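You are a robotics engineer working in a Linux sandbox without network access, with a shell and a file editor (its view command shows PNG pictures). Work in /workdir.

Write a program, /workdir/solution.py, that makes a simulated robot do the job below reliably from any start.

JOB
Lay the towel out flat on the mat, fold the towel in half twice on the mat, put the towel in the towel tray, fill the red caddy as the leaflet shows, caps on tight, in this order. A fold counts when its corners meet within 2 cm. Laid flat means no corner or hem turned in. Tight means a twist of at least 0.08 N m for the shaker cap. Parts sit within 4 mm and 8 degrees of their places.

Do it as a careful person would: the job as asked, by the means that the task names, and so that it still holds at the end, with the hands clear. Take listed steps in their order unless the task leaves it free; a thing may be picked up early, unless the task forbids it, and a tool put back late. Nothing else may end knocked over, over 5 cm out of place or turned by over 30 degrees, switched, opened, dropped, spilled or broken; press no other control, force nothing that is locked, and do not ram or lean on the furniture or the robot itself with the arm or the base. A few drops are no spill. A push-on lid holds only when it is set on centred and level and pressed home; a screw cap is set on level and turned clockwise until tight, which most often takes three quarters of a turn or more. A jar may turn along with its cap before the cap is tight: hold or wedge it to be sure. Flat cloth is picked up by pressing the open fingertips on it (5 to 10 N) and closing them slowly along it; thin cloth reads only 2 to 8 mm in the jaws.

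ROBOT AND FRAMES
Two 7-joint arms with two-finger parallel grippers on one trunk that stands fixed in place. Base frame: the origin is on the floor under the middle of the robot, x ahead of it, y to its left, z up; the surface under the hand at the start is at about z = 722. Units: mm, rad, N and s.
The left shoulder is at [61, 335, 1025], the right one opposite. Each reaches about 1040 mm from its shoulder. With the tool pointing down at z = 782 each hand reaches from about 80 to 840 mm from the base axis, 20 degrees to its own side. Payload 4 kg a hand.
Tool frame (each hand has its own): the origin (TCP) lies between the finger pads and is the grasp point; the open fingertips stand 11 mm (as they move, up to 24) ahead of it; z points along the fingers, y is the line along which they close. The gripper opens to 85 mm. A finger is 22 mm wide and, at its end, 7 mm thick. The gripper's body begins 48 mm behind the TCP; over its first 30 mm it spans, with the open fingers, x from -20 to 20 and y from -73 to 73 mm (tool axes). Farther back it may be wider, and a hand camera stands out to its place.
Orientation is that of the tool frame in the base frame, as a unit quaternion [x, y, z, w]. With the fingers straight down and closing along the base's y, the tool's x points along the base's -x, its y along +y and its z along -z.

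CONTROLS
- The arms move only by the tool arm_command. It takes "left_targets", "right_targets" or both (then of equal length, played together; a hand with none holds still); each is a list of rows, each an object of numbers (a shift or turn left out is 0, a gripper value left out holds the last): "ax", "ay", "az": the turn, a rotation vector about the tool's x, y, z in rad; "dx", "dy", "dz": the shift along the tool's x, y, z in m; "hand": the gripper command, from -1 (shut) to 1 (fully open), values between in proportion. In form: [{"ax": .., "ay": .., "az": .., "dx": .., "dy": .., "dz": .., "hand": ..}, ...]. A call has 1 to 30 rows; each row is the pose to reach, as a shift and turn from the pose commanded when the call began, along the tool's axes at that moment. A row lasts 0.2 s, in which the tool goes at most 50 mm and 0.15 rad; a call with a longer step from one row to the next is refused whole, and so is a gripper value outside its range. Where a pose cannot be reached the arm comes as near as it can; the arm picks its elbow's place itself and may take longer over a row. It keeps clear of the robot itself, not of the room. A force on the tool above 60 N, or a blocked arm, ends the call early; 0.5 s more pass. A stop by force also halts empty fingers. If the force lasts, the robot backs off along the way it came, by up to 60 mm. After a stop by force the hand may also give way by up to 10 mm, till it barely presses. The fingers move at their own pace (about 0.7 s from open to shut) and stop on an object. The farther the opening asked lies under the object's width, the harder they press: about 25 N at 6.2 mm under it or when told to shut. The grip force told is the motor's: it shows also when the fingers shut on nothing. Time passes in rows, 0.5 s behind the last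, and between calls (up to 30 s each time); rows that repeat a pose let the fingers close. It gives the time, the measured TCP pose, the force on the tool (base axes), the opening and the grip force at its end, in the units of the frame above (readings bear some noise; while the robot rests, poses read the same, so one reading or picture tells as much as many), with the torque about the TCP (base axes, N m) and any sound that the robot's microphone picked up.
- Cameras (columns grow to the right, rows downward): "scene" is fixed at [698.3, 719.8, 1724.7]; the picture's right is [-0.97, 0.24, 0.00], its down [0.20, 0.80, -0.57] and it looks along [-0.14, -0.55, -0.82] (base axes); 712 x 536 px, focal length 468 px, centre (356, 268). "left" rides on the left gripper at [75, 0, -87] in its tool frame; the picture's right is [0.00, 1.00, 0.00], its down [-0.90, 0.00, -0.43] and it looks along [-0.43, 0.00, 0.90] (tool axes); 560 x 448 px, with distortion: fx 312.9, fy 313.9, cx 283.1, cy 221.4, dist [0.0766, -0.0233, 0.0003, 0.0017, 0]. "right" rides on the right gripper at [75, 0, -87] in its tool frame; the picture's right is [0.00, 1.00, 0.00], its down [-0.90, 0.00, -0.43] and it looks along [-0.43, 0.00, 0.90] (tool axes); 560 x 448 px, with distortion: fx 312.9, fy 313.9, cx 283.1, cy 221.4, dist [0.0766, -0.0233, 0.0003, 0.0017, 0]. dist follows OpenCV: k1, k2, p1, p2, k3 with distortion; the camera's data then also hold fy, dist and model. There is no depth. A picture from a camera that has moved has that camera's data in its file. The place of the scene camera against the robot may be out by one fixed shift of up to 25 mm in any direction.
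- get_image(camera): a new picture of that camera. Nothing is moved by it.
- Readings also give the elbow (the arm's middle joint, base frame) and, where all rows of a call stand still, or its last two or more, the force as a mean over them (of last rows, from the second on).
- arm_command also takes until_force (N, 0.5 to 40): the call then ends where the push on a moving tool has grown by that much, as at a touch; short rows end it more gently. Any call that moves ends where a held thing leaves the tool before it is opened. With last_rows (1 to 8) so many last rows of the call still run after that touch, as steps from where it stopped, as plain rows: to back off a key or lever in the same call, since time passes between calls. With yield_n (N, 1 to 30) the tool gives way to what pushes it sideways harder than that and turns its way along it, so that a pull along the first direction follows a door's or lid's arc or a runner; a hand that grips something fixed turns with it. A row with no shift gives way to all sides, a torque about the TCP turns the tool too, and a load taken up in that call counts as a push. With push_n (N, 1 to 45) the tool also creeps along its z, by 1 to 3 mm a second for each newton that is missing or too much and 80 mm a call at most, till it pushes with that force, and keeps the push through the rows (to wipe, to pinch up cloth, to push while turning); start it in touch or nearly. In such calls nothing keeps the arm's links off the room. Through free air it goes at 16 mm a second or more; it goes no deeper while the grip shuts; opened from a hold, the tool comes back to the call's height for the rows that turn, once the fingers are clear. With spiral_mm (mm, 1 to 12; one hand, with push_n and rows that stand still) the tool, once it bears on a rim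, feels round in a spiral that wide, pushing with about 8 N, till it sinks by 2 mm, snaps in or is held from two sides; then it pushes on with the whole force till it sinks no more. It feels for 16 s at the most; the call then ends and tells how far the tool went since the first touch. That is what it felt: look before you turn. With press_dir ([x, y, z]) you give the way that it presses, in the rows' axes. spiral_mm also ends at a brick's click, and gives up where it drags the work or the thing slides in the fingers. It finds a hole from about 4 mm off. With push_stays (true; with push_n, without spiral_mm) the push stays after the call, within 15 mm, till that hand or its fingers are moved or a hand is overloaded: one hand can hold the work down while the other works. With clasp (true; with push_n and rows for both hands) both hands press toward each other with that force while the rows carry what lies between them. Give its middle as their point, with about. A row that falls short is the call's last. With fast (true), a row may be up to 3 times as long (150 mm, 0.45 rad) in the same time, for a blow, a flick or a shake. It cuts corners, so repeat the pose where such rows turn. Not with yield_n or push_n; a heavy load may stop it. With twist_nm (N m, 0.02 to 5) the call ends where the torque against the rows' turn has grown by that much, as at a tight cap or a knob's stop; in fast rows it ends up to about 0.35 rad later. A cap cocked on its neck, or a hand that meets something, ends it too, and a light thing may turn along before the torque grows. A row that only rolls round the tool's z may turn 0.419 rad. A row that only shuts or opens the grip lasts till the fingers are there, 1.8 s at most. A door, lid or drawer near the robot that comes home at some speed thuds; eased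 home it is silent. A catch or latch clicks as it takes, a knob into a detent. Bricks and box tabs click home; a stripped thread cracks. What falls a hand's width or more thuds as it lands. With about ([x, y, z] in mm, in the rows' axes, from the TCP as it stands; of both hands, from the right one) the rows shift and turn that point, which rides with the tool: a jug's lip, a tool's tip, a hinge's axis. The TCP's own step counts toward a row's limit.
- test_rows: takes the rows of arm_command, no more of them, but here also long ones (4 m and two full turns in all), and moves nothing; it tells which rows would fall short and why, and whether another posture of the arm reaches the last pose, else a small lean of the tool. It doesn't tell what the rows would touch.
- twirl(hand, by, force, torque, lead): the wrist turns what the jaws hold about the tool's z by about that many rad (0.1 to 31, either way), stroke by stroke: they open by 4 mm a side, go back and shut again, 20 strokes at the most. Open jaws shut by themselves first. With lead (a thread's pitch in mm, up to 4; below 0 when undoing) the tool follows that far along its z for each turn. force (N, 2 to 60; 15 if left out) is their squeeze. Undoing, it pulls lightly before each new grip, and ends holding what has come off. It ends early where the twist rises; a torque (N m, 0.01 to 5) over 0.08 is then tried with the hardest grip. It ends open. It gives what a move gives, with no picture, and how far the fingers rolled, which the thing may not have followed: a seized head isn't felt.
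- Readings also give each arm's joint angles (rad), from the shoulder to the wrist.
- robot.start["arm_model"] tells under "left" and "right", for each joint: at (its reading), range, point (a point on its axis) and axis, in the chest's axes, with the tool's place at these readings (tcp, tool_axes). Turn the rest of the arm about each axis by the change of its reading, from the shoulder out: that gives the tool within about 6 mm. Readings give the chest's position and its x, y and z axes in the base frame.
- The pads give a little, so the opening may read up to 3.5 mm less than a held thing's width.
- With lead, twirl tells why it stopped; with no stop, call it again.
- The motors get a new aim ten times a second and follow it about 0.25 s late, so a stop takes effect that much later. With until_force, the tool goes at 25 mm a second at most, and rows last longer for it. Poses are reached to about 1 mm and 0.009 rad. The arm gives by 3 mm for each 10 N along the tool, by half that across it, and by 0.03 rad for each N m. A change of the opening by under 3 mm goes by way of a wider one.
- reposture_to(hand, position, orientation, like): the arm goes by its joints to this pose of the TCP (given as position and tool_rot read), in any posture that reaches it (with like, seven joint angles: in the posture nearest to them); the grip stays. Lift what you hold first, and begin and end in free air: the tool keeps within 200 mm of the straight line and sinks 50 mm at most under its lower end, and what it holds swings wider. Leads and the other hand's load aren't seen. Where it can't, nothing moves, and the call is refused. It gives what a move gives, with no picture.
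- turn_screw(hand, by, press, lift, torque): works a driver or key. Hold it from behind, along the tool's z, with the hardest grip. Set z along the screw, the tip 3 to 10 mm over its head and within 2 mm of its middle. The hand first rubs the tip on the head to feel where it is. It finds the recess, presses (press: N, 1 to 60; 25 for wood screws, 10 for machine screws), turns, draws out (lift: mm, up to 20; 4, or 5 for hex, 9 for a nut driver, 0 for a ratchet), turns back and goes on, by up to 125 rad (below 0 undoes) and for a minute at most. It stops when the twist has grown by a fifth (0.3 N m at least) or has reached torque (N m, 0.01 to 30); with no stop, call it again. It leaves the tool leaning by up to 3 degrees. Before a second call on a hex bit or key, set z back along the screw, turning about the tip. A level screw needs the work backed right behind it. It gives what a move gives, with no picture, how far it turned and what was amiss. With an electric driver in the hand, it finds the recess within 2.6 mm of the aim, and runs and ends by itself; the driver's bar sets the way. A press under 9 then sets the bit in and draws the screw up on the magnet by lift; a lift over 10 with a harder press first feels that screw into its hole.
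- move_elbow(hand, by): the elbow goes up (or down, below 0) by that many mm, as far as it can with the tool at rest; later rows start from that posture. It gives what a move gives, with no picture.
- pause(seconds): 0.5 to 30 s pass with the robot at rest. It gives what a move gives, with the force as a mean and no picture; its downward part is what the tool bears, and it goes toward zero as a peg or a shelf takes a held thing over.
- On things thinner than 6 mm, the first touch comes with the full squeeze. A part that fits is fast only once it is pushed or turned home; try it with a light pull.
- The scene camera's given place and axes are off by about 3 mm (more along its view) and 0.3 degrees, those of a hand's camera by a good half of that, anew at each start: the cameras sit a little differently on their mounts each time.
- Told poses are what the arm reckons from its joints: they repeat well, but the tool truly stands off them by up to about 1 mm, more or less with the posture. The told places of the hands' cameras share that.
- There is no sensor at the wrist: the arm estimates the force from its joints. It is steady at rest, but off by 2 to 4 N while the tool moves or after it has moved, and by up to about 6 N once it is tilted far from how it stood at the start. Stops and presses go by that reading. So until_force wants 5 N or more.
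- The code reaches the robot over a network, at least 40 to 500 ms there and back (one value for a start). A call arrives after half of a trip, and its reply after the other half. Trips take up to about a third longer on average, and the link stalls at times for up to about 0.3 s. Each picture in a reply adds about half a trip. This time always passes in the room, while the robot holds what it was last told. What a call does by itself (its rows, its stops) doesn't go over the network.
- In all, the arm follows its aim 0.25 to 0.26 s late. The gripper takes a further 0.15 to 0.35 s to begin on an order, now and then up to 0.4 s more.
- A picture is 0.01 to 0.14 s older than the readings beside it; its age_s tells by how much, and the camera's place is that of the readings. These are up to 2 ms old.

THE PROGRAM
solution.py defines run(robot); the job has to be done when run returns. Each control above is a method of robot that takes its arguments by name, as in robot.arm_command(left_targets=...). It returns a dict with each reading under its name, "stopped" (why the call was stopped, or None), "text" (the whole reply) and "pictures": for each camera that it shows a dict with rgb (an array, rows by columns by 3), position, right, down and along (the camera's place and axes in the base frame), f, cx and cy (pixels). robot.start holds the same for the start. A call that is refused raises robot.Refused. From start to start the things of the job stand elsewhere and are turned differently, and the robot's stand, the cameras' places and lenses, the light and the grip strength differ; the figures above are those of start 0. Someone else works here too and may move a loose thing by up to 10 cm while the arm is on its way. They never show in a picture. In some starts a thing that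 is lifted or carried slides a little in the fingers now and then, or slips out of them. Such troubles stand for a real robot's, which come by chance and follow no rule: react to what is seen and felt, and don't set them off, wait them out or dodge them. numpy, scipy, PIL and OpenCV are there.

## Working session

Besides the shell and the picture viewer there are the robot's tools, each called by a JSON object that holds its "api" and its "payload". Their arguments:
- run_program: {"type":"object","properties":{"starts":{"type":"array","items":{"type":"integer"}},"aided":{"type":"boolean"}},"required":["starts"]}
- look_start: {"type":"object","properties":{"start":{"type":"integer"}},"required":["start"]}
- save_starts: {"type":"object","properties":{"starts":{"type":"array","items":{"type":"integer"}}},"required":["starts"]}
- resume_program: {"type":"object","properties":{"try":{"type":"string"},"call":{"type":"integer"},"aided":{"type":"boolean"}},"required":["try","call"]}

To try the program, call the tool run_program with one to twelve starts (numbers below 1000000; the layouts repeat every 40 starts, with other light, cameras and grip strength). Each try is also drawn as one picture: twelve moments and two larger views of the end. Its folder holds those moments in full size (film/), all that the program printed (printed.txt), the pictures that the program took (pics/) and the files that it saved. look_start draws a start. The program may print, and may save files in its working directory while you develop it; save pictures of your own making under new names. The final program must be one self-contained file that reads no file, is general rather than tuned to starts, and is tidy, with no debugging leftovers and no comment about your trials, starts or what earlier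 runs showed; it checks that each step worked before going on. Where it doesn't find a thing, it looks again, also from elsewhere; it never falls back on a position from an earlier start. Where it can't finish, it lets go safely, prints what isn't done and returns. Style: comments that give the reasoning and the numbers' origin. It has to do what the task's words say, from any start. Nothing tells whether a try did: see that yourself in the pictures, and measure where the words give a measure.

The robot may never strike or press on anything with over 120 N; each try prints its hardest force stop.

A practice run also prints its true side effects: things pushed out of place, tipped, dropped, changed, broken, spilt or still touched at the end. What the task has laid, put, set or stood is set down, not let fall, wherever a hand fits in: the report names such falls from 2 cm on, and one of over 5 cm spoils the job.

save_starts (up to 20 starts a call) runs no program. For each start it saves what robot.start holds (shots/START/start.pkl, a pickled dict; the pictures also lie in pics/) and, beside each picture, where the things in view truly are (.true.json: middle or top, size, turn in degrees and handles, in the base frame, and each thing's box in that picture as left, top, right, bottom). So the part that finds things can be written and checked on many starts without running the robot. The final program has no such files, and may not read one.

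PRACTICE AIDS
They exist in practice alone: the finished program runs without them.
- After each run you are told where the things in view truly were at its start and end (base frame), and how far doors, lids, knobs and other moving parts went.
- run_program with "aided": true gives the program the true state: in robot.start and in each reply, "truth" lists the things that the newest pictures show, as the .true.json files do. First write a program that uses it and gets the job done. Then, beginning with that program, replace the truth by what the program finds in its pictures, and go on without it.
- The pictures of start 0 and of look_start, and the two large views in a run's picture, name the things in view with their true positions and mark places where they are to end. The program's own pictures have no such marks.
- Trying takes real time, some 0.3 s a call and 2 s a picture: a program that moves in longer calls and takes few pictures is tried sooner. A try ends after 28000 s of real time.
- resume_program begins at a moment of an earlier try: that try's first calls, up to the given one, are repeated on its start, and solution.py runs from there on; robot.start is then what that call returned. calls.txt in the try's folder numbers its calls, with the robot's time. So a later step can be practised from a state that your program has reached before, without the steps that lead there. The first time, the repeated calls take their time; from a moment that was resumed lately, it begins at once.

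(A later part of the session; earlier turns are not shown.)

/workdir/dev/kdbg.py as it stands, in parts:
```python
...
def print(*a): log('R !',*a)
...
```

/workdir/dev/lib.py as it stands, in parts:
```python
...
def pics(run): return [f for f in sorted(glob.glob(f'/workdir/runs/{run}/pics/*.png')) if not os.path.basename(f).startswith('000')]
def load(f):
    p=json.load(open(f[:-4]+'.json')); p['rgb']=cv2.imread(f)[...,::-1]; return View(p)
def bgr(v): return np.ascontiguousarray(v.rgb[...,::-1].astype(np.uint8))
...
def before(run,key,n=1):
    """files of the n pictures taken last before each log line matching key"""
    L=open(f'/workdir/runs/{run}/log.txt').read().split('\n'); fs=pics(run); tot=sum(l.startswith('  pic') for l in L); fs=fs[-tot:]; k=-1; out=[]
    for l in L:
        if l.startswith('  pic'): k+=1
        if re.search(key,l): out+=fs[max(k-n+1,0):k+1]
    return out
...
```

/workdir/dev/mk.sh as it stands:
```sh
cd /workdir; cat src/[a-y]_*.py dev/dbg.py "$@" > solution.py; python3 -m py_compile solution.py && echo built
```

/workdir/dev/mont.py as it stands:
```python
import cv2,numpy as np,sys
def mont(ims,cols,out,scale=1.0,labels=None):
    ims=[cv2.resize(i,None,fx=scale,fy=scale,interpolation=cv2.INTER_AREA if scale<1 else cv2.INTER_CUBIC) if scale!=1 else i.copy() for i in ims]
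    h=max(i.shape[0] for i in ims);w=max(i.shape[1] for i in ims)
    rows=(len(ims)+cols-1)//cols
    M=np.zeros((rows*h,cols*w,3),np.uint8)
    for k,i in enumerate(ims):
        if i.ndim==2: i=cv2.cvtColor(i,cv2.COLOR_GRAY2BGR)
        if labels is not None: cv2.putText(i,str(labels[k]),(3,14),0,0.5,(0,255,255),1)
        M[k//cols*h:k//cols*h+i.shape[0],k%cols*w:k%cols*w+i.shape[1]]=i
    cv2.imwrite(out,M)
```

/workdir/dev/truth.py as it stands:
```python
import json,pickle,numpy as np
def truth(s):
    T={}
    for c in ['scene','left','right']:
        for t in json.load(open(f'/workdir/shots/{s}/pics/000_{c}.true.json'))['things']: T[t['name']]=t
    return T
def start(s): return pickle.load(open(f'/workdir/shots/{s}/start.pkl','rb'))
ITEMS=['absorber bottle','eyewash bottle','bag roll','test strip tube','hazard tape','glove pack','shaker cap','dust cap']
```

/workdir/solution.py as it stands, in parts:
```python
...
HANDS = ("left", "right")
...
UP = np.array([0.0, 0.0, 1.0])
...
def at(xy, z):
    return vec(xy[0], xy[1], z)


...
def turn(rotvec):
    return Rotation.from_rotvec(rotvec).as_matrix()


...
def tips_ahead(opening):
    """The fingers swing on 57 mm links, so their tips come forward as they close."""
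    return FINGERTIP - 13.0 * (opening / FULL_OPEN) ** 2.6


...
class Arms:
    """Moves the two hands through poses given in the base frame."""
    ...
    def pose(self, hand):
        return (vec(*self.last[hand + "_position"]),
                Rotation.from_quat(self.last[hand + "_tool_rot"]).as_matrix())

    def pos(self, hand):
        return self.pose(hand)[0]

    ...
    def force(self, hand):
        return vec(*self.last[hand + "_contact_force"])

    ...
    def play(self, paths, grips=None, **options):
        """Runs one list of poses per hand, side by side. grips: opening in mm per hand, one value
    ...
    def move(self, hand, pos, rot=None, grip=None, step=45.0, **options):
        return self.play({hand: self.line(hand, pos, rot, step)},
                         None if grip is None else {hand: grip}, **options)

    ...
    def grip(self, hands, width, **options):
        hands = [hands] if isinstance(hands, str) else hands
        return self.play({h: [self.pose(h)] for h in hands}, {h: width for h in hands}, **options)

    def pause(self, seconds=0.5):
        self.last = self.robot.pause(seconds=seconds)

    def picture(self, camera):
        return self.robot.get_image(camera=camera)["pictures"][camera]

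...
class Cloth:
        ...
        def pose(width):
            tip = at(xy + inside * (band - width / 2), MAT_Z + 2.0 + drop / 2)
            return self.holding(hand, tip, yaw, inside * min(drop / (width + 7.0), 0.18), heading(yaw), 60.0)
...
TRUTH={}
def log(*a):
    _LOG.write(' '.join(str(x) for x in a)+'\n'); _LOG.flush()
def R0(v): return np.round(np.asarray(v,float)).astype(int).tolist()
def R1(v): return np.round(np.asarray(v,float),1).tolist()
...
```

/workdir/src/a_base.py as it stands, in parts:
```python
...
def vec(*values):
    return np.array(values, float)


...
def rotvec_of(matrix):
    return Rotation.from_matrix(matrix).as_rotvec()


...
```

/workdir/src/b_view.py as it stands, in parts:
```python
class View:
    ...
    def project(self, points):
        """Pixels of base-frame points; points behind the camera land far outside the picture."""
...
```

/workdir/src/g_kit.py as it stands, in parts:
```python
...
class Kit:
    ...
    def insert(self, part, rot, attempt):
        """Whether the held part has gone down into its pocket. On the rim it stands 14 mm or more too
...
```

```bash
cd /workdir && cat > dev/h1.py <<'E'
def resumed(robot):
    s=dict(robot.start); s.update(robot.pause(seconds=0.5)); s['pictures']={}
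    for h in HANDS+('scene',):
        r=robot.get_image(camera=h); s['pictures'][h]=r['pictures'][h]
        for t in r.get('truth') or []: TRUTH[t['name']]=t
    robot.start=s; return Arms(robot)
def st(A,w):
    A.picture('scene'); A.picture('left'); c,b,k=(TRUTH[n] for n in ('shaker cap','absorber bottle','spill kit caddy'))
    log('R',w,'z',R1(A.pos('left')[2]),'F',R0(A.force('left')),'Tz',A.last['left_torque'][2],'rel',(c['yaw']-b['yaw'])%360,'bot',b['yaw'],'cap',c['foot_top_z'][0],'caddy',k['yaw'],R0(k['centre'][:2]),(A.last['stopped'] or '')[:18],[l for l in A.last['text'].split('\n') if 'heard' in l] or '')
def run(robot):
  try:
    A=resumed(robot); p0,R=A.pose('left'); st(A,'start'); log('R',TRUTH['shaker cap'])
    def rows(p): return [(p,R@turn(UP*a)) for a in np.r_[0,0,np.arange(0,1.61,0.2)]]
    for k in range(4):
        A.play({'left':rows(A.pos('left'))},push_n=10.0); st(A,'turn10')
        A.grip('left',46); A.move('left',p0+UP*1.0,R); A.grip('left',0)
    A.grip('left',46); A.move('left',p0+UP*40,R); top=TRUTH['shaker cap']['foot_top_z'][1]
    up=at(p0,top+tips_ahead(20)+6); A.move('left',up,R,grip=20)
    for tw in (0.04,0.08,0.12):
        A.play({'left':rows(up)},twist_nm=tw); st(A,'air%.2f'%tw); A.move('left',up,R)
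    for f,tw in ((20,None),(30,None),(40,None),(40,0.12),(40,0.2),(40,0.3),(40,0.4)):
        A.move('left',up-UP*10,R,step=3,until_force=6); p=A.pos('left')
        A.play({'left':[(p,R)]*8+rows(p)},push_n=f,**({'twist_nm':tw} if tw else {})); st(A,'top%d/%s'%(f,tw))
        A.move('left',up); st(A,'  off'); A.move('left',up,R)
  except Exception: log('R EXC',traceback.format_exc()[-400:].replace('\n','|'))
E
bash dev/mk.sh dev/kdbg.py dev/h1.py; ls runs/00[24]*/pics | head -30; grep -l -i leaflet runs/00*/solution.py runs/01*/solution.py | head -3
```

```text
built
runs/002_start1/pics:
000_left.json
000_left.png
000_right.json
000_right.png
000_scene.json
000_scene.png

runs/004_start0/pics:
000_left.json
000_left.png
000_right.json
000_right.png
000_scene.json
000_scene.png
002_right.json
002_right.png
004_right.json
004_right.png
007_right.json
007_right.png
009_right.json
009_right.png
012_right.json
012_right.png
014_right.json
014_right.png
018_left.json
018_left.png
020_left.json
```

{"api": "resume_program", "payload": {"try": "105_start42", "call": 177, "aided": true}}

```text
start 42: the program ran to its end; ended at 420 s after 95 calls; force stops 0; side effects: sk shaker is still touched; picture: runs/106_start42/film.png
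truly, at the start (base frame, mm): towel middle [736.0, 114.0, 740.0], its own corners [[707.0, 184.0, 723.0], [805.0, 159.0, 723.0], [786.0, 90.0, 751.0], [597.0, 21.0, 723.0]], 31% lying open; mat top [600.0, 5.0, 722.0], turned -90.0 degrees; tray top [510.0, -390.0, 724.0], turned -90.0 degrees; spill kit caddy middle [432.0, 390.0, 736.0], turned -83.0 degrees; absorber bottle middle [476.0, 579.0, 757.0], turned 100.0 degrees; eyewash bottle middle [507.0, 112.0, 759.0], turned -128.0 degrees; bag roll middle [850.0, 471.0, 755.0], turned 103.0 degrees; test strip tube middle [720.0, 394.0, 750.0], turned -26.0 degrees; hazard tape middle [573.0, 390.0, 729.0], turned 75.0 degrees; glove pack middle [659.0, 232.0, 752.0], turned -68.0 degrees; shaker cap middle [559.0, 254.0, 729.0], turned -70.0 degrees; dust cap middle [673.0, 298.0, 730.0], turned -138.0 degrees; towel tray middle [510.0, -390.0, 735.0], turned -90.0 degrees
truly, at the end (base frame, mm): towel middle [736.0, 114.0, 740.0], its own corners [[707.0, 184.0, 723.0], [805.0, 159.0, 723.0], [786.0, 90.0, 751.0], [597.0, 21.0, 723.0]], 31% lying open; mat top [600.0, 5.0, 722.0], turned -90.0 degrees; tray top [510.0, -390.0, 724.0], turned -90.0 degrees; spill kit caddy middle [434.0, 391.0, 736.0], turned -83.0 degrees; absorber bottle middle [456.0, 446.0, 762.0], turned 69.0 degrees; eyewash bottle middle [463.0, 381.0, 762.0], turned -156.0 degrees; bag roll middle [469.0, 331.0, 760.0], turned 163.0 degrees; test strip tube middle [413.0, 322.0, 755.0], turned -41.0 degrees; hazard tape middle [399.0, 446.0, 734.0], turned 91.0 degrees; glove pack middle [408.0, 373.0, 755.0], turned -83.0 degrees; shaker cap middle [456.0, 446.0, 798.0], turned 132.0 degrees; towel tray middle [510.0, -390.0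, 735.0], turned -90.0 degrees; lockout padlock middle [440.0, -743.0, 755.0], turned -8.0 degrees; pocket lamp middle [523.0, -758.0, 753.0], turned -90.0 degrees
```

```bash
cd /workdir && grep -E "^R" runs/106_start42/log.txt | sed 's/, /,/g' | cut -c1-220; python3 - <<'E'
import sys; sys.path.insert(0,'dev')
from lib import *
fs=pics('004_start0'); mont([cv2.imread(f) for f in fs[:12]],6,'/tmp/m.png',0.4,[os.path.basename(f) for f in fs[:12]])
E
```

```text
R start z 820.5 F [0,0,1] Tz 0.15 rel 235.0 bot 85.0 cap 794.0 caddy -83.0 [433,389]  
R {'name': 'shaker cap','centre': [454.0,443.0,802.0],'size': [37.0,37.0,15.0],'yaw': -40.0,'tilt': 0,'foot_top_z': [794.0,810.0]}
R turn10 z 819.8 F [-2,0,11] Tz 0.08 rel 144.0 bot 84.0 cap 794.0 caddy -83.0 [433,389]  
R turn10 z 816.3 F [-1,2,12] Tz 0.02 rel 55.0 bot 82.0 cap 793.0 caddy -83.0 [433,389]  
R turn10 z 815.8 F [1,5,11] Tz 0.17 rel 323.0 bot 82.0 cap 792.0 caddy -83.0 [433,389]  
R turn10 z 815.9 F [0,3,10] Tz 0.15 rel 233.0 bot 80.0 cap 791.0 caddy -83.0 [433,389]  
R air0.04 z 837.1 F [-1,1,0] Tz 0.11 rel 233.0 bot 80.0 cap 791.0 caddy -83.0 [433,389] stopped in row 11  
R air0.08 z 837.8 F [-1,0,-1] Tz 0.05 rel 233.0 bot 80.0 cap 791.0 caddy -83.0 [433,389]  
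R air0.12 z 837.2 F [0,-1,0] Tz 0.01 rel 233.0 bot 80.0 cap 791.0 caddy -83.0 [433,389]  
R top20/None z 829.7 F [0,1,21] Tz 0.01 rel 141.0 bot 80.0 cap 790.0 caddy -83.0 [433,389]  
R   off z 830.4 F [2,2,6] Tz 0.08 rel 139.0 bot 82.0 cap 790.0 caddy -83.0 [433,389]  
R top30/None z 828.6 F [-4,1,29] Tz 0.28 rel 60.0 bot 83.0 cap 790.0 caddy -83.0 [433,389]  
R   off z 829.1 F [4,2,11] Tz 0.25 rel 61.0 bot 82.0 cap 790.0 caddy -83.0 [433,389]  
R top40/None z 829.6 F [2,-14,42] Tz 0.42 rel 55.0 bot 82.0 cap 789.0 caddy -83.0 [433,389]  
R   off z 830.0 F [4,-12,27] Tz 0.21 rel 56.0 bot 82.0 cap 789.0 caddy -83.0 [433,390]  
R top40/0.12 z 828.7 F [0,-15,42] Tz 0.26 rel 55.0 bot 73.0 cap 789.0 caddy -83.0 [433,390]  
R   off z 828.9 F [4,-9,23] Tz 0.0 rel 56.0 bot 72.0 cap 790.0 caddy -83.0 [433,390]  
R top40/0.2 z 828.4 F [-3,0,41] Tz 0.35 rel 55.0 bot 70.0 cap 790.0 caddy -83.0 [434,391]  
R   off z 828.8 F [4,1,21] Tz 0.13 rel 55.0 bot 70.0 cap 790.0 caddy -83.0 [434,391]  
R top40/0.3 z 828.5 F [-5,-4,40] Tz 0.23 rel 55.0 bot 70.0 cap 790.0 caddy -83.0 [434,391]  
R   off z 829.0 F [2,-4,21] Tz -0.03 rel 55.0 bot 69.0 cap 790.0 caddy -83.0 [434,391]  
R EXC 'twist_nm':tw} if tw else {})); st(A,'top%d/%s'%(f,tw))|    ~~~~~~^^^^^^^^^^^^^^^^^^^^^^^^^^^^^^^^^^^^^^^^^^^^^^^^^^^^^^^^^^^^^^^^^^^^^^^|  File "solution.py",line 1841,in _dplay|    ok=_play(self,paths,grips,**o)|
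```

View /tmp/m.png

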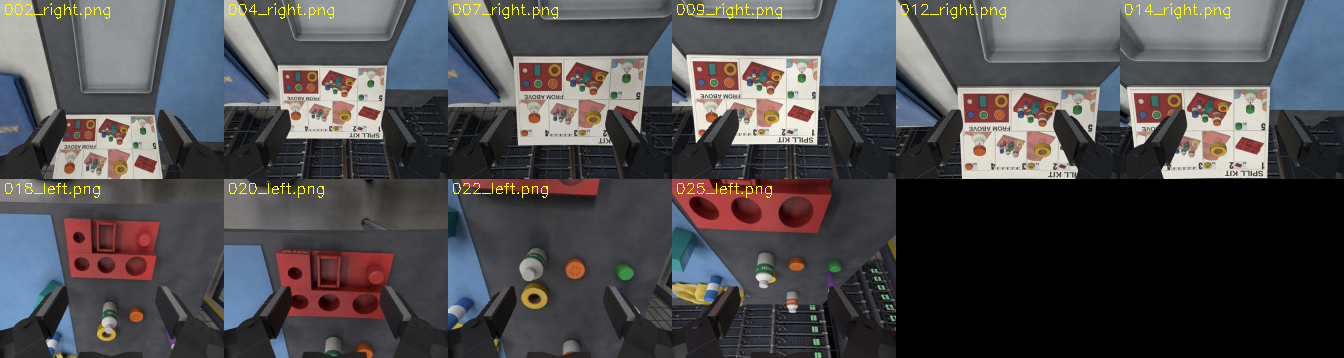

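```bash
cd /workdir && grep -v pic runs/106_start42/log.txt | tail -32 | sed 's/the force on the tool changed by as much as was asked/UF/; s/; the commanded pose now lies[^"]*//; s/, /,/g' | cut -c1-200; tail -3 runs/106_start42/calls.txt; python3 - <<'E'
import sys; sys.path.insert(0,'dev')
from lib import *
a=cv2.imread('/workdir/runs/004_start0/pics/007_right.png')[130:370,90:450][::-1,::-1]
fs=pics('106_start42'); b=cv2.imread(fs[-1]); print(fs[-1])
a=cv2.resize(a,None,fx=2.6,fy=2.6,interpolation=cv2.INTER_CUBIC)
mont([a,b],2,'/tmp/m.png')
E
```

```text
  [361|270] n3 l [454,443,828]>[453,443,830] w20.4 F[0,-2,0] {'until_force': 6} ["stopped in row 3 (left hand): UF"]
  [366|276] n19 l [453,443,830]>[456,445,829] w20.4 F[-4,1,29] {'push_n': 30} 
R top30/None z 828.6 F [-4,1,29] Tz 0.28 rel 60.0 bot 83.0 cap 790.0 caddy -83.0 [433,389]  
  [368|280] n1 l [454,443,838]>[454,444,829] w20.7 F[4,2,11]  
R   off z 829.1 F [4,2,11] Tz 0.25 rel 61.0 bot 82.0 cap 790.0 caddy -83.0 [433,389]  
  [372|284] n12 l [454,443,838]>[450,441,832] w20.1 F[-1,-2,0]  
  [373|285] n3 l [454,443,828]>[453,443,829] w20.1 F[-2,-1,2] {'until_force': 6} 
  [378|289] n19 l [453,443,829]>[461,435,830] w21.6 F[2,-14,42] {'push_n': 40} 
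R top40/None z 829.6 F [2,-14,42] Tz 0.42 rel 55.0 bot 82.0 cap 789.0 caddy -83.0 [433,389]  
  [380|292] n1 l [454,443,838]>[454,445,830] w21.6 F[4,-12,27]  
R   off z 830.0 F [4,-12,27] Tz 0.21 rel 56.0 bot 82.0 cap 789.0 caddy -83.0 [433,390]  
  [382|295] n12 l [454,443,838]>[452,449,830] w20.1 F[0,0,1]  ['stopped in row 6 (left hand): the held thing left the tool; the commanded pose is now the measured one']
  [384|298] n8 l [454,443,828]>[453,445,829] w20.1 F[-2,-1,2] {'until_force': 6} ["stopped in row 8 (left hand): UF"]
  [390|303] n19 l [453,445,829]>[461,436,829] w22.4 F[0,-15,42] {'push_n': 40,'twist_nm': 0.12} 
R top40/0.12 z 828.7 F [0,-15,42] Tz 0.26 rel 55.0 bot 73.0 cap 789.0 caddy -83.0 [433,390]  
  [391|306] n1 l [454,443,838]>[453,447,829] w21.2 F[4,-9,23]  
R   off z 828.9 F [4,-9,23] Tz 0.0 rel 56.0 bot 72.0 cap 790.0 caddy -83.0 [433,390]  
  [395|310] n12 l [454,443,838]>[451,449,830] w20.1 F[-1,-1,1]  ['stopped in row 10 (left hand): the held thing left the tool; the commanded pose is now the measured one']
  [397|311] n5 l [454,443,828]>[454,444,830] w20.1 F[0,1,2] {'until_force': 6} ["stopped in row 5 (left hand): UF"]
  [402|316] n19 l [454,444,830]>[457,445,828] w21.6 F[-3,0,41] {'push_n': 40,'twist_nm': 0.2} 
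R top40/0.2 z 828.4 F [-3,0,41] Tz 0.35 rel 55.0 bot 70.0 cap 790.0 caddy -83.0 [434,391]  
  [403|319] n1 l [454,443,838]>[456,444,829] w21.6 F[4,1,21]  
R   off z 828.8 F [4,1,21] Tz 0.13 rel 55.0 bot 70.0 cap 790.0 caddy -83.0 [434,391]  
  [406|323] n12 l [454,443,838]>[455,445,830] w20.1 F[0,1,2]  ['stopped in row 6 (left hand): the held thing left the tool; the commanded pose is now the measured one']
  [408|325] n8 l [454,443,828]>[455,444,830] w20.1 F[0,-2,2] {'until_force': 6} ["stopped in row 8 (left hand): UF"]
  [414|330] n19 l [455,444,830]>[458,443,828] w21.6 F[-5,-4,40] {'push_n': 40,'twist_nm': 0.3} 
R top40/0.3 z 828.5 F [-5,-4,40] Tz 0.23 rel 55.0 bot 70.0 cap 790.0 caddy -83.0 [434,391]  
  [415|333] n1 l [454,443,838]>[456,443,829] w21.2 F[2,-4,21]  
R   off z 829.0 F [2,-4,21] Tz -0.03 rel 55.0 bot 69.0 cap 790.0 caddy -83.0 [434,391]  
  [417|336] n12 l [454,443,838]>[454,445,829] w20.1 F[-3,0,0]  ['stopped in row 3 (left hand): the held thing left the tool; the commanded pose is now the measured one']
  [420|338] n11 l [454,443,828]>[455,444,829] w20.1 F[1,0,1] {'until_force': 6} ["stopped in row 7 (left hand): UF"]
R EXC 'twist_nm':tw} if tw else {})); st(A,'top%d/%s'%(f,tw))|    ~~~~~~^^^^^^^^^^^^^^^^^^^^^^^^^^^^^^^^^^^^^^^^^^^^^^^^^^^^^^^^^^^^^^^^^^^^^^^|  File "solution.py",line 1841,in _dplay|    ok=_play(se
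269 415.8 s get_image
270 417.4 s arm_command
271 419.5 s arm_command
/workdir/runs/106_start42/pics/303_left.png
```

View /tmp/m.png

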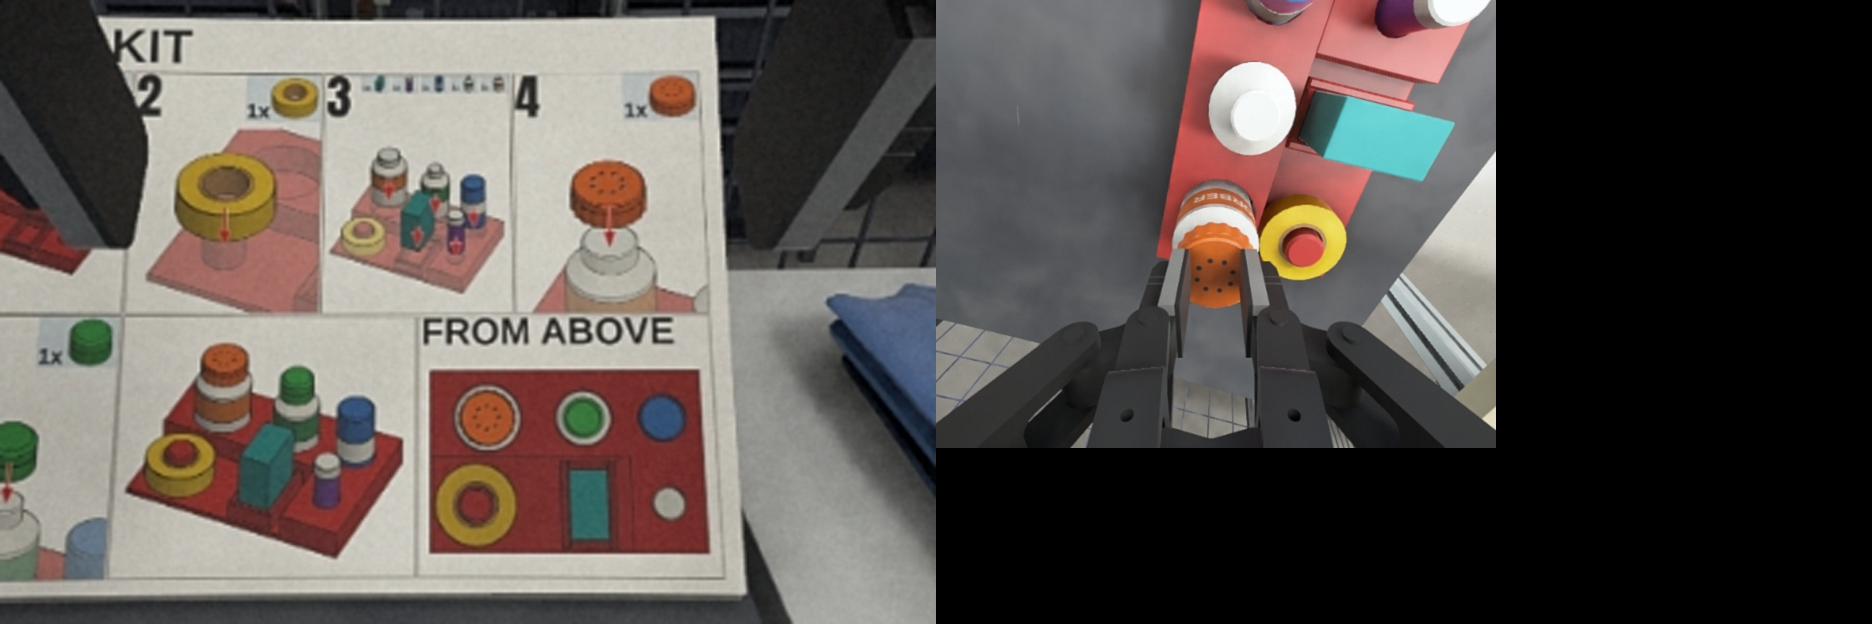

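```bash
cd /workdir && python3 - <<'E'
s=open('dev/h1.py').read()
s=s[:s.index('def run(robot)')].replace("A.picture('scene'); ","")
s+='''
def run(robot):
  try:
    A=resumed(robot); p0,R=A.pose('left'); st(A,'start')
    def stroke(pre,tw,by,z):
        A.grip('left',46); A.move('left',at(p0,z),R); A.grip('left',0); p=A.pos('left')
        A.move('left',p-UP*(pre*0.3+0.5),R,step=3.0); f=A.force('left')[2]; t0=A.last['left_torque'][2]; p=A.pos('left')
        A.play({'left':[(p,R@turn(UP*a)) for a in np.arange(0.1,by+0.01,0.1 if by<1 else 0.3)]},**({'twist_nm':tw} if tw else {}))
        st(A,'pre%d/%s f%.0f t%.2f by%.2f'%(pre,tw,f,t0,rotvec_of(R.T@A.pose('left')[1])[2]))
        A.move('left',A.pos('left')+UP*pre*0.3)
    for k in range(6): stroke(12,0.2,1.9,p0[2]-0.7*k)
    for pre in (0,6,12,18,24):
        for tw in (0.1,0.16,0.24,0.35):
            stroke(pre,tw,0.9,p0[2]-4)
            if not A.last['stopped'] and 0: break
  except Exception: log('R EXC',traceback.format_exc()[-400:].replace('\\n','|'))
'''
open('dev/h2.py','w').write(s)
E
bash dev/mk.sh dev/kdbg.py dev/h2.py
```

```text
built
```

{"api": "resume_program", "payload": {"try": "105_start42", "call": 177, "aided": true}}

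```text
start 42: the program ran to its end; ended at 520 s after 187 calls; force stops 0; side effects: sk shaker is still touched; picture: runs/107_start42/film.png
truly, at the start (base frame, mm): towel middle [736.0, 114.0, 740.0], its own corners [[707.0, 184.0, 723.0], [805.0, 159.0, 723.0], [786.0, 90.0, 751.0], [597.0, 21.0, 723.0]], 31% lying open; mat top [600.0, 5.0, 722.0], turned -90.0 degrees; tray top [510.0, -390.0, 724.0], turned -90.0 degrees; spill kit caddy middle [432.0, 390.0, 736.0], turned -83.0 degrees; absorber bottle middle [476.0, 579.0, 757.0], turned 100.0 degrees; eyewash bottle middle [507.0, 112.0, 759.0], turned -128.0 degrees; bag roll middle [850.0, 471.0, 755.0], turned 103.0 degrees; test strip tube middle [720.0, 394.0, 750.0], turned -26.0 degrees; hazard tape middle [573.0, 390.0, 729.0], turned 75.0 degrees; glove pack middle [659.0, 232.0, 752.0], turned -68.0 degrees; shaker cap middle [559.0, 254.0, 729.0], turned -70.0 degrees; dust cap middle [673.0, 298.0, 730.0], turned -138.0 degrees; towel tray middle [510.0, -390.0, 735.0], turned -90.0 degrees
truly, at the end (base frame, mm): towel middle [736.0, 114.0, 740.0], its own corners [[707.0, 184.0, 723.0], [805.0, 159.0, 723.0], [786.0, 90.0, 751.0], [597.0, 21.0, 723.0]], 31% lying open; mat top [600.0, 5.0, 722.0], turned -90.0 degrees; tray top [510.0, -390.0, 724.0], turned -90.0 degrees; spill kit caddy middle [433.0, 389.0, 736.0], turned -83.0 degrees; absorber bottle middle [454.0, 443.0, 764.0], turned 17.0 degrees; eyewash bottle middle [463.0, 379.0, 762.0], turned -156.0 degrees; bag roll middle [468.0, 329.0, 760.0], turned 163.0 degrees; test strip tube middle [412.0, 320.0, 755.0], turned -41.0 degrees; hazard tape middle [398.0, 444.0, 734.0], turned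 91.0 degrees; glove pack middle [407.0, 371.0, 755.0], turned -84.0 degrees; shaker cap middle [454.0, 443.0, 799.0], turned 72.0 degrees; towel tray middle [510.0, -390.0, 735.0], turned -90.0 degrees; lockout padlock middle [440.0, -743.0, 755.0], turned -8.0 degrees; pocket lamp middle [523.0, -758.0, 753.0], turned -90.0 degrees
```

```bash
cd /workdir && grep -E "^R" runs/107_start42/log.txt | sed 's/, /,/g; s/stopped in //; s/caddy/cd/' | cut -c3-150
```

```text
start z 820.5 F [0,0,1] Tz 0.15 rel 235.0 bot 85.0 cap 794.0 cd -83.0 [433,389]  
pre12/0.2 f10 t0.11 by1.89 z 820.0 F [1,-2,8] Tz 0.13 rel 127.0 bot 84.0 cap 793.0 cd -83.0 [433,389]  
pre12/0.2 f8 t0.18 by1.90 z 819.1 F [-1,-2,7] Tz 0.15 rel 20.0 bot 83.0 cap 793.0 cd -83.0 [433,389]  
pre12/0.2 f10 t0.13 by1.90 z 818.4 F [0,-2,8] Tz 0.17 rel 272.0 bot 82.0 cap 792.0 cd -83.0 [433,389]  
pre12/0.2 f9 t0.17 by1.90 z 817.6 F [0,0,5] Tz 0.17 rel 166.0 bot 79.0 cap 791.0 cd -83.0 [433,389]  
pre12/0.2 f9 t-0.03 by0.99 z 817.6 F [0,0,2] Tz 0.13 rel 109.0 bot 79.0 cap 790.0 cd -83.0 [433,389] row 5 ( 
pre12/0.2 f8 t0.04 by0.71 z 816.2 F [-1,-1,1] Tz 0.08 rel 69.0 bot 78.0 cap 790.0 cd -83.0 [433,389] row 4 ( 
pre0/0.1 f2 t0.01 by0.27 z 816.6 F [0,1,1] Tz 0.13 rel 68.0 bot 65.0 cap 790.0 cd -83.0 [433,389] row 4 ( 
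pre0/0.16 f2 t0.13 by0.90 z 816.6 F [-1,1,4] Tz 0.03 rel 68.0 bot 13.0 cap 790.0 cd -83.0 [433,389]  
pre0/0.24 f3 t-0.10 by0.30 z 817.1 F [2,0,0] Tz 0.12 rel 68.0 bot -5.0 cap 790.0 cd -83.0 [433,389] row 4 ( 
pre0/0.35 f4 t0.17 by0.90 z 816.5 F [-1,2,4] Tz 0.08 rel 68.0 bot -56.0 cap 790.0 cd -83.0 [433,389]  
pre6/0.1 f6 t-0.02 by0.17 z 816.4 F [2,0,0] Tz 0.01 rel 68.0 bot -65.0 cap 790.0 cd -83.0 [433,389] row 4 ( 
pre6/0.16 f8 t0.02 by0.12 z 816.5 F [0,-2,2] Tz 0.02 rel 67.0 bot -71.0 cap 790.0 cd -83.0 [433,389] row 3 ( 
pre6/0.24 f5 t0.03 by0.64 z 816.8 F [0,-2,1] Tz 0.02 rel 60.0 bot -100.0 cap 790.0 cd -83.0 [433,389] row 8 ( 
pre6/0.35 f5 t0.04 by0.90 z 817.0 F [0,1,5] Tz 0.09 rel 60.0 bot -152.0 cap 790.0 cd -83.0 [433,389]  
pre12/0.1 f11 t-0.02 by0.07 z 817.1 F [1,-1,1] Tz 0.03 rel 60.0 bot -156.0 cap 790.0 cd -83.0 [433,389] row 3 ( 
pre12/0.16 f10 t-0.04 by0.13 z 816.4 F [-2,0,-1] Tz 0.19 rel 56.0 bot -159.0 cap 790.0 cd -83.0 [433,389] row 3 ( 
pre12/0.24 f10 t0.06 by0.61 z 816.5 F [0,0,2] Tz 0.2 rel 55.0 bot 167.0 cap 790.0 cd -83.0 [433,389] row 7 ( 
pre12/0.35 f10 t0.05 by0.90 z 816.6 F [2,1,9] Tz 0.14 rel 55.0 bot 116.0 cap 790.0 cd -83.0 [433,389]  
pre18/0.1 f14 t0.07 by0.02 z 816.2 F [0,-1,0] Tz 0.08 rel 55.0 bot 114.0 cap 790.0 cd -83.0 [433,389] row 2 ( 
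pre18/0.16 f14 t-0.04 by0.05 z 816.8 F [0,-2,1] Tz 0.06 rel 55.0 bot 110.0 cap 790.0 cd -83.0 [433,389] row 2 ( 
pre18/0.24 f13 t0.05 by0.15 z 816.2 F [-1,-1,1] Tz 0.11 rel 55.0 bot 102.0 cap 790.0 cd -83.0 [433,389] row 3 ( 
pre18/0.35 f14 t0.12 by0.89 z 815.2 F [0,1,11] Tz 0.08 rel 55.0 bot 59.0 cap 790.0 cd -83.0 [433,389]  
pre24/0.1 f17 t-0.15 by0.13 z 815.7 F [0,-1,0] Tz 0.11 rel 56.0 bot 57.0 cap 790.0 cd -83.0 [433,389] row 3 ( 
pre24/0.16 f17 t0.09 by0.03 z 815.5 F [0,-1,0] Tz 0.13 rel 56.0 bot 61.0 cap 790.0 cd -83.0 [433,389] row 2 ( 
pre24/0.24 f20 t0.05 by0.19 z 814.9 F [0,-1,2] Tz 0.18 rel 55.0 bot 58.0 cap 790.0 cd -83.0 [433,389] row 3 ( 
pre24/0.35 f19 t0.09 by0.89 z 813.7 F [0,-1,11] Tz 0.28 rel 55.0 bot 17.0 cap 790.0 cd -83.0 [433,389]  
```

```bash
cd /workdir && grep -B7 -A1 -m1 "slipped" runs/105_start55/log.txt | sed 's/; the commanded pose[^"]*//; s/\[\[.*\]\]/ROT/' | cut -c1-170; awk '/missed the dust/{p=1} p' runs/105_start66/log.txt | grep -E "until_force': 6|push_n" | sed "s/'press_dir[^}]*//" | cut -c1-120; python3 - <<'E'
import sys; sys.path.insert(0,'dev')
from lib import *
fs=before('105_start55',"shaker cap isn't where",1)[:1]+before('105_start55',"R scan 8 of 8 \\{",6)[:6]
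ims=[]
for f in fs:
    v=load(f); p=v.project(vec(687,505,738)).astype(int)
    if 30<p[0]<530 and 30<p[1]<418: ims.append(cv2.resize(bgr(v)[max(p[1]-45,0):p[1]+45,max(p[0]-45,0):p[0]+45],None,fx=3,fy=3,interpolation=cv2.INTER_CUBIC))
mont(ims,6,'/tmp/m.png')
E
```

```text
  pic 14 left
  [46|38] n1 l [629,122,807]>[629,122,806] w50.4 F[1,0,-2]  
  [48|40] n10 l [629,122,747]>[629,122,747] w50.4 F[0,0,-3] {'until_force': 9.0} 
  [50|40] n1 l [629,122,747]>[630,122,748] w36.4 F[2,2,-2]  
  [51|41] n3 l [630,122,860]>[629,122,860] w36.4 F[3,2,-4]  
> lower [510.0, 535.0, 727.5] ROT 22.0
  [53|44] n10 l [510,535,858]>[511,535,858] w0.0 F[2,0,-3]  
R ! the shaker cap slipped out of the fingers
> recover
  [385|319] n11 l [407,345,812]>[408,345,827] w26.9 F[0,0,1] {'until_force': 6.0} ["stopped in row 7 (left hand): the fo
  [387|322] n8 l [408,345,827]>[409,344,817] w26.9 F[-2,1,9] {'push_n': 12.0, } 
  [390|324] n8 l [409,344,817]>[409,344,816] w26.9 F[-4,0,22] {'push_n': 22.0, } ['heard: snap']
```

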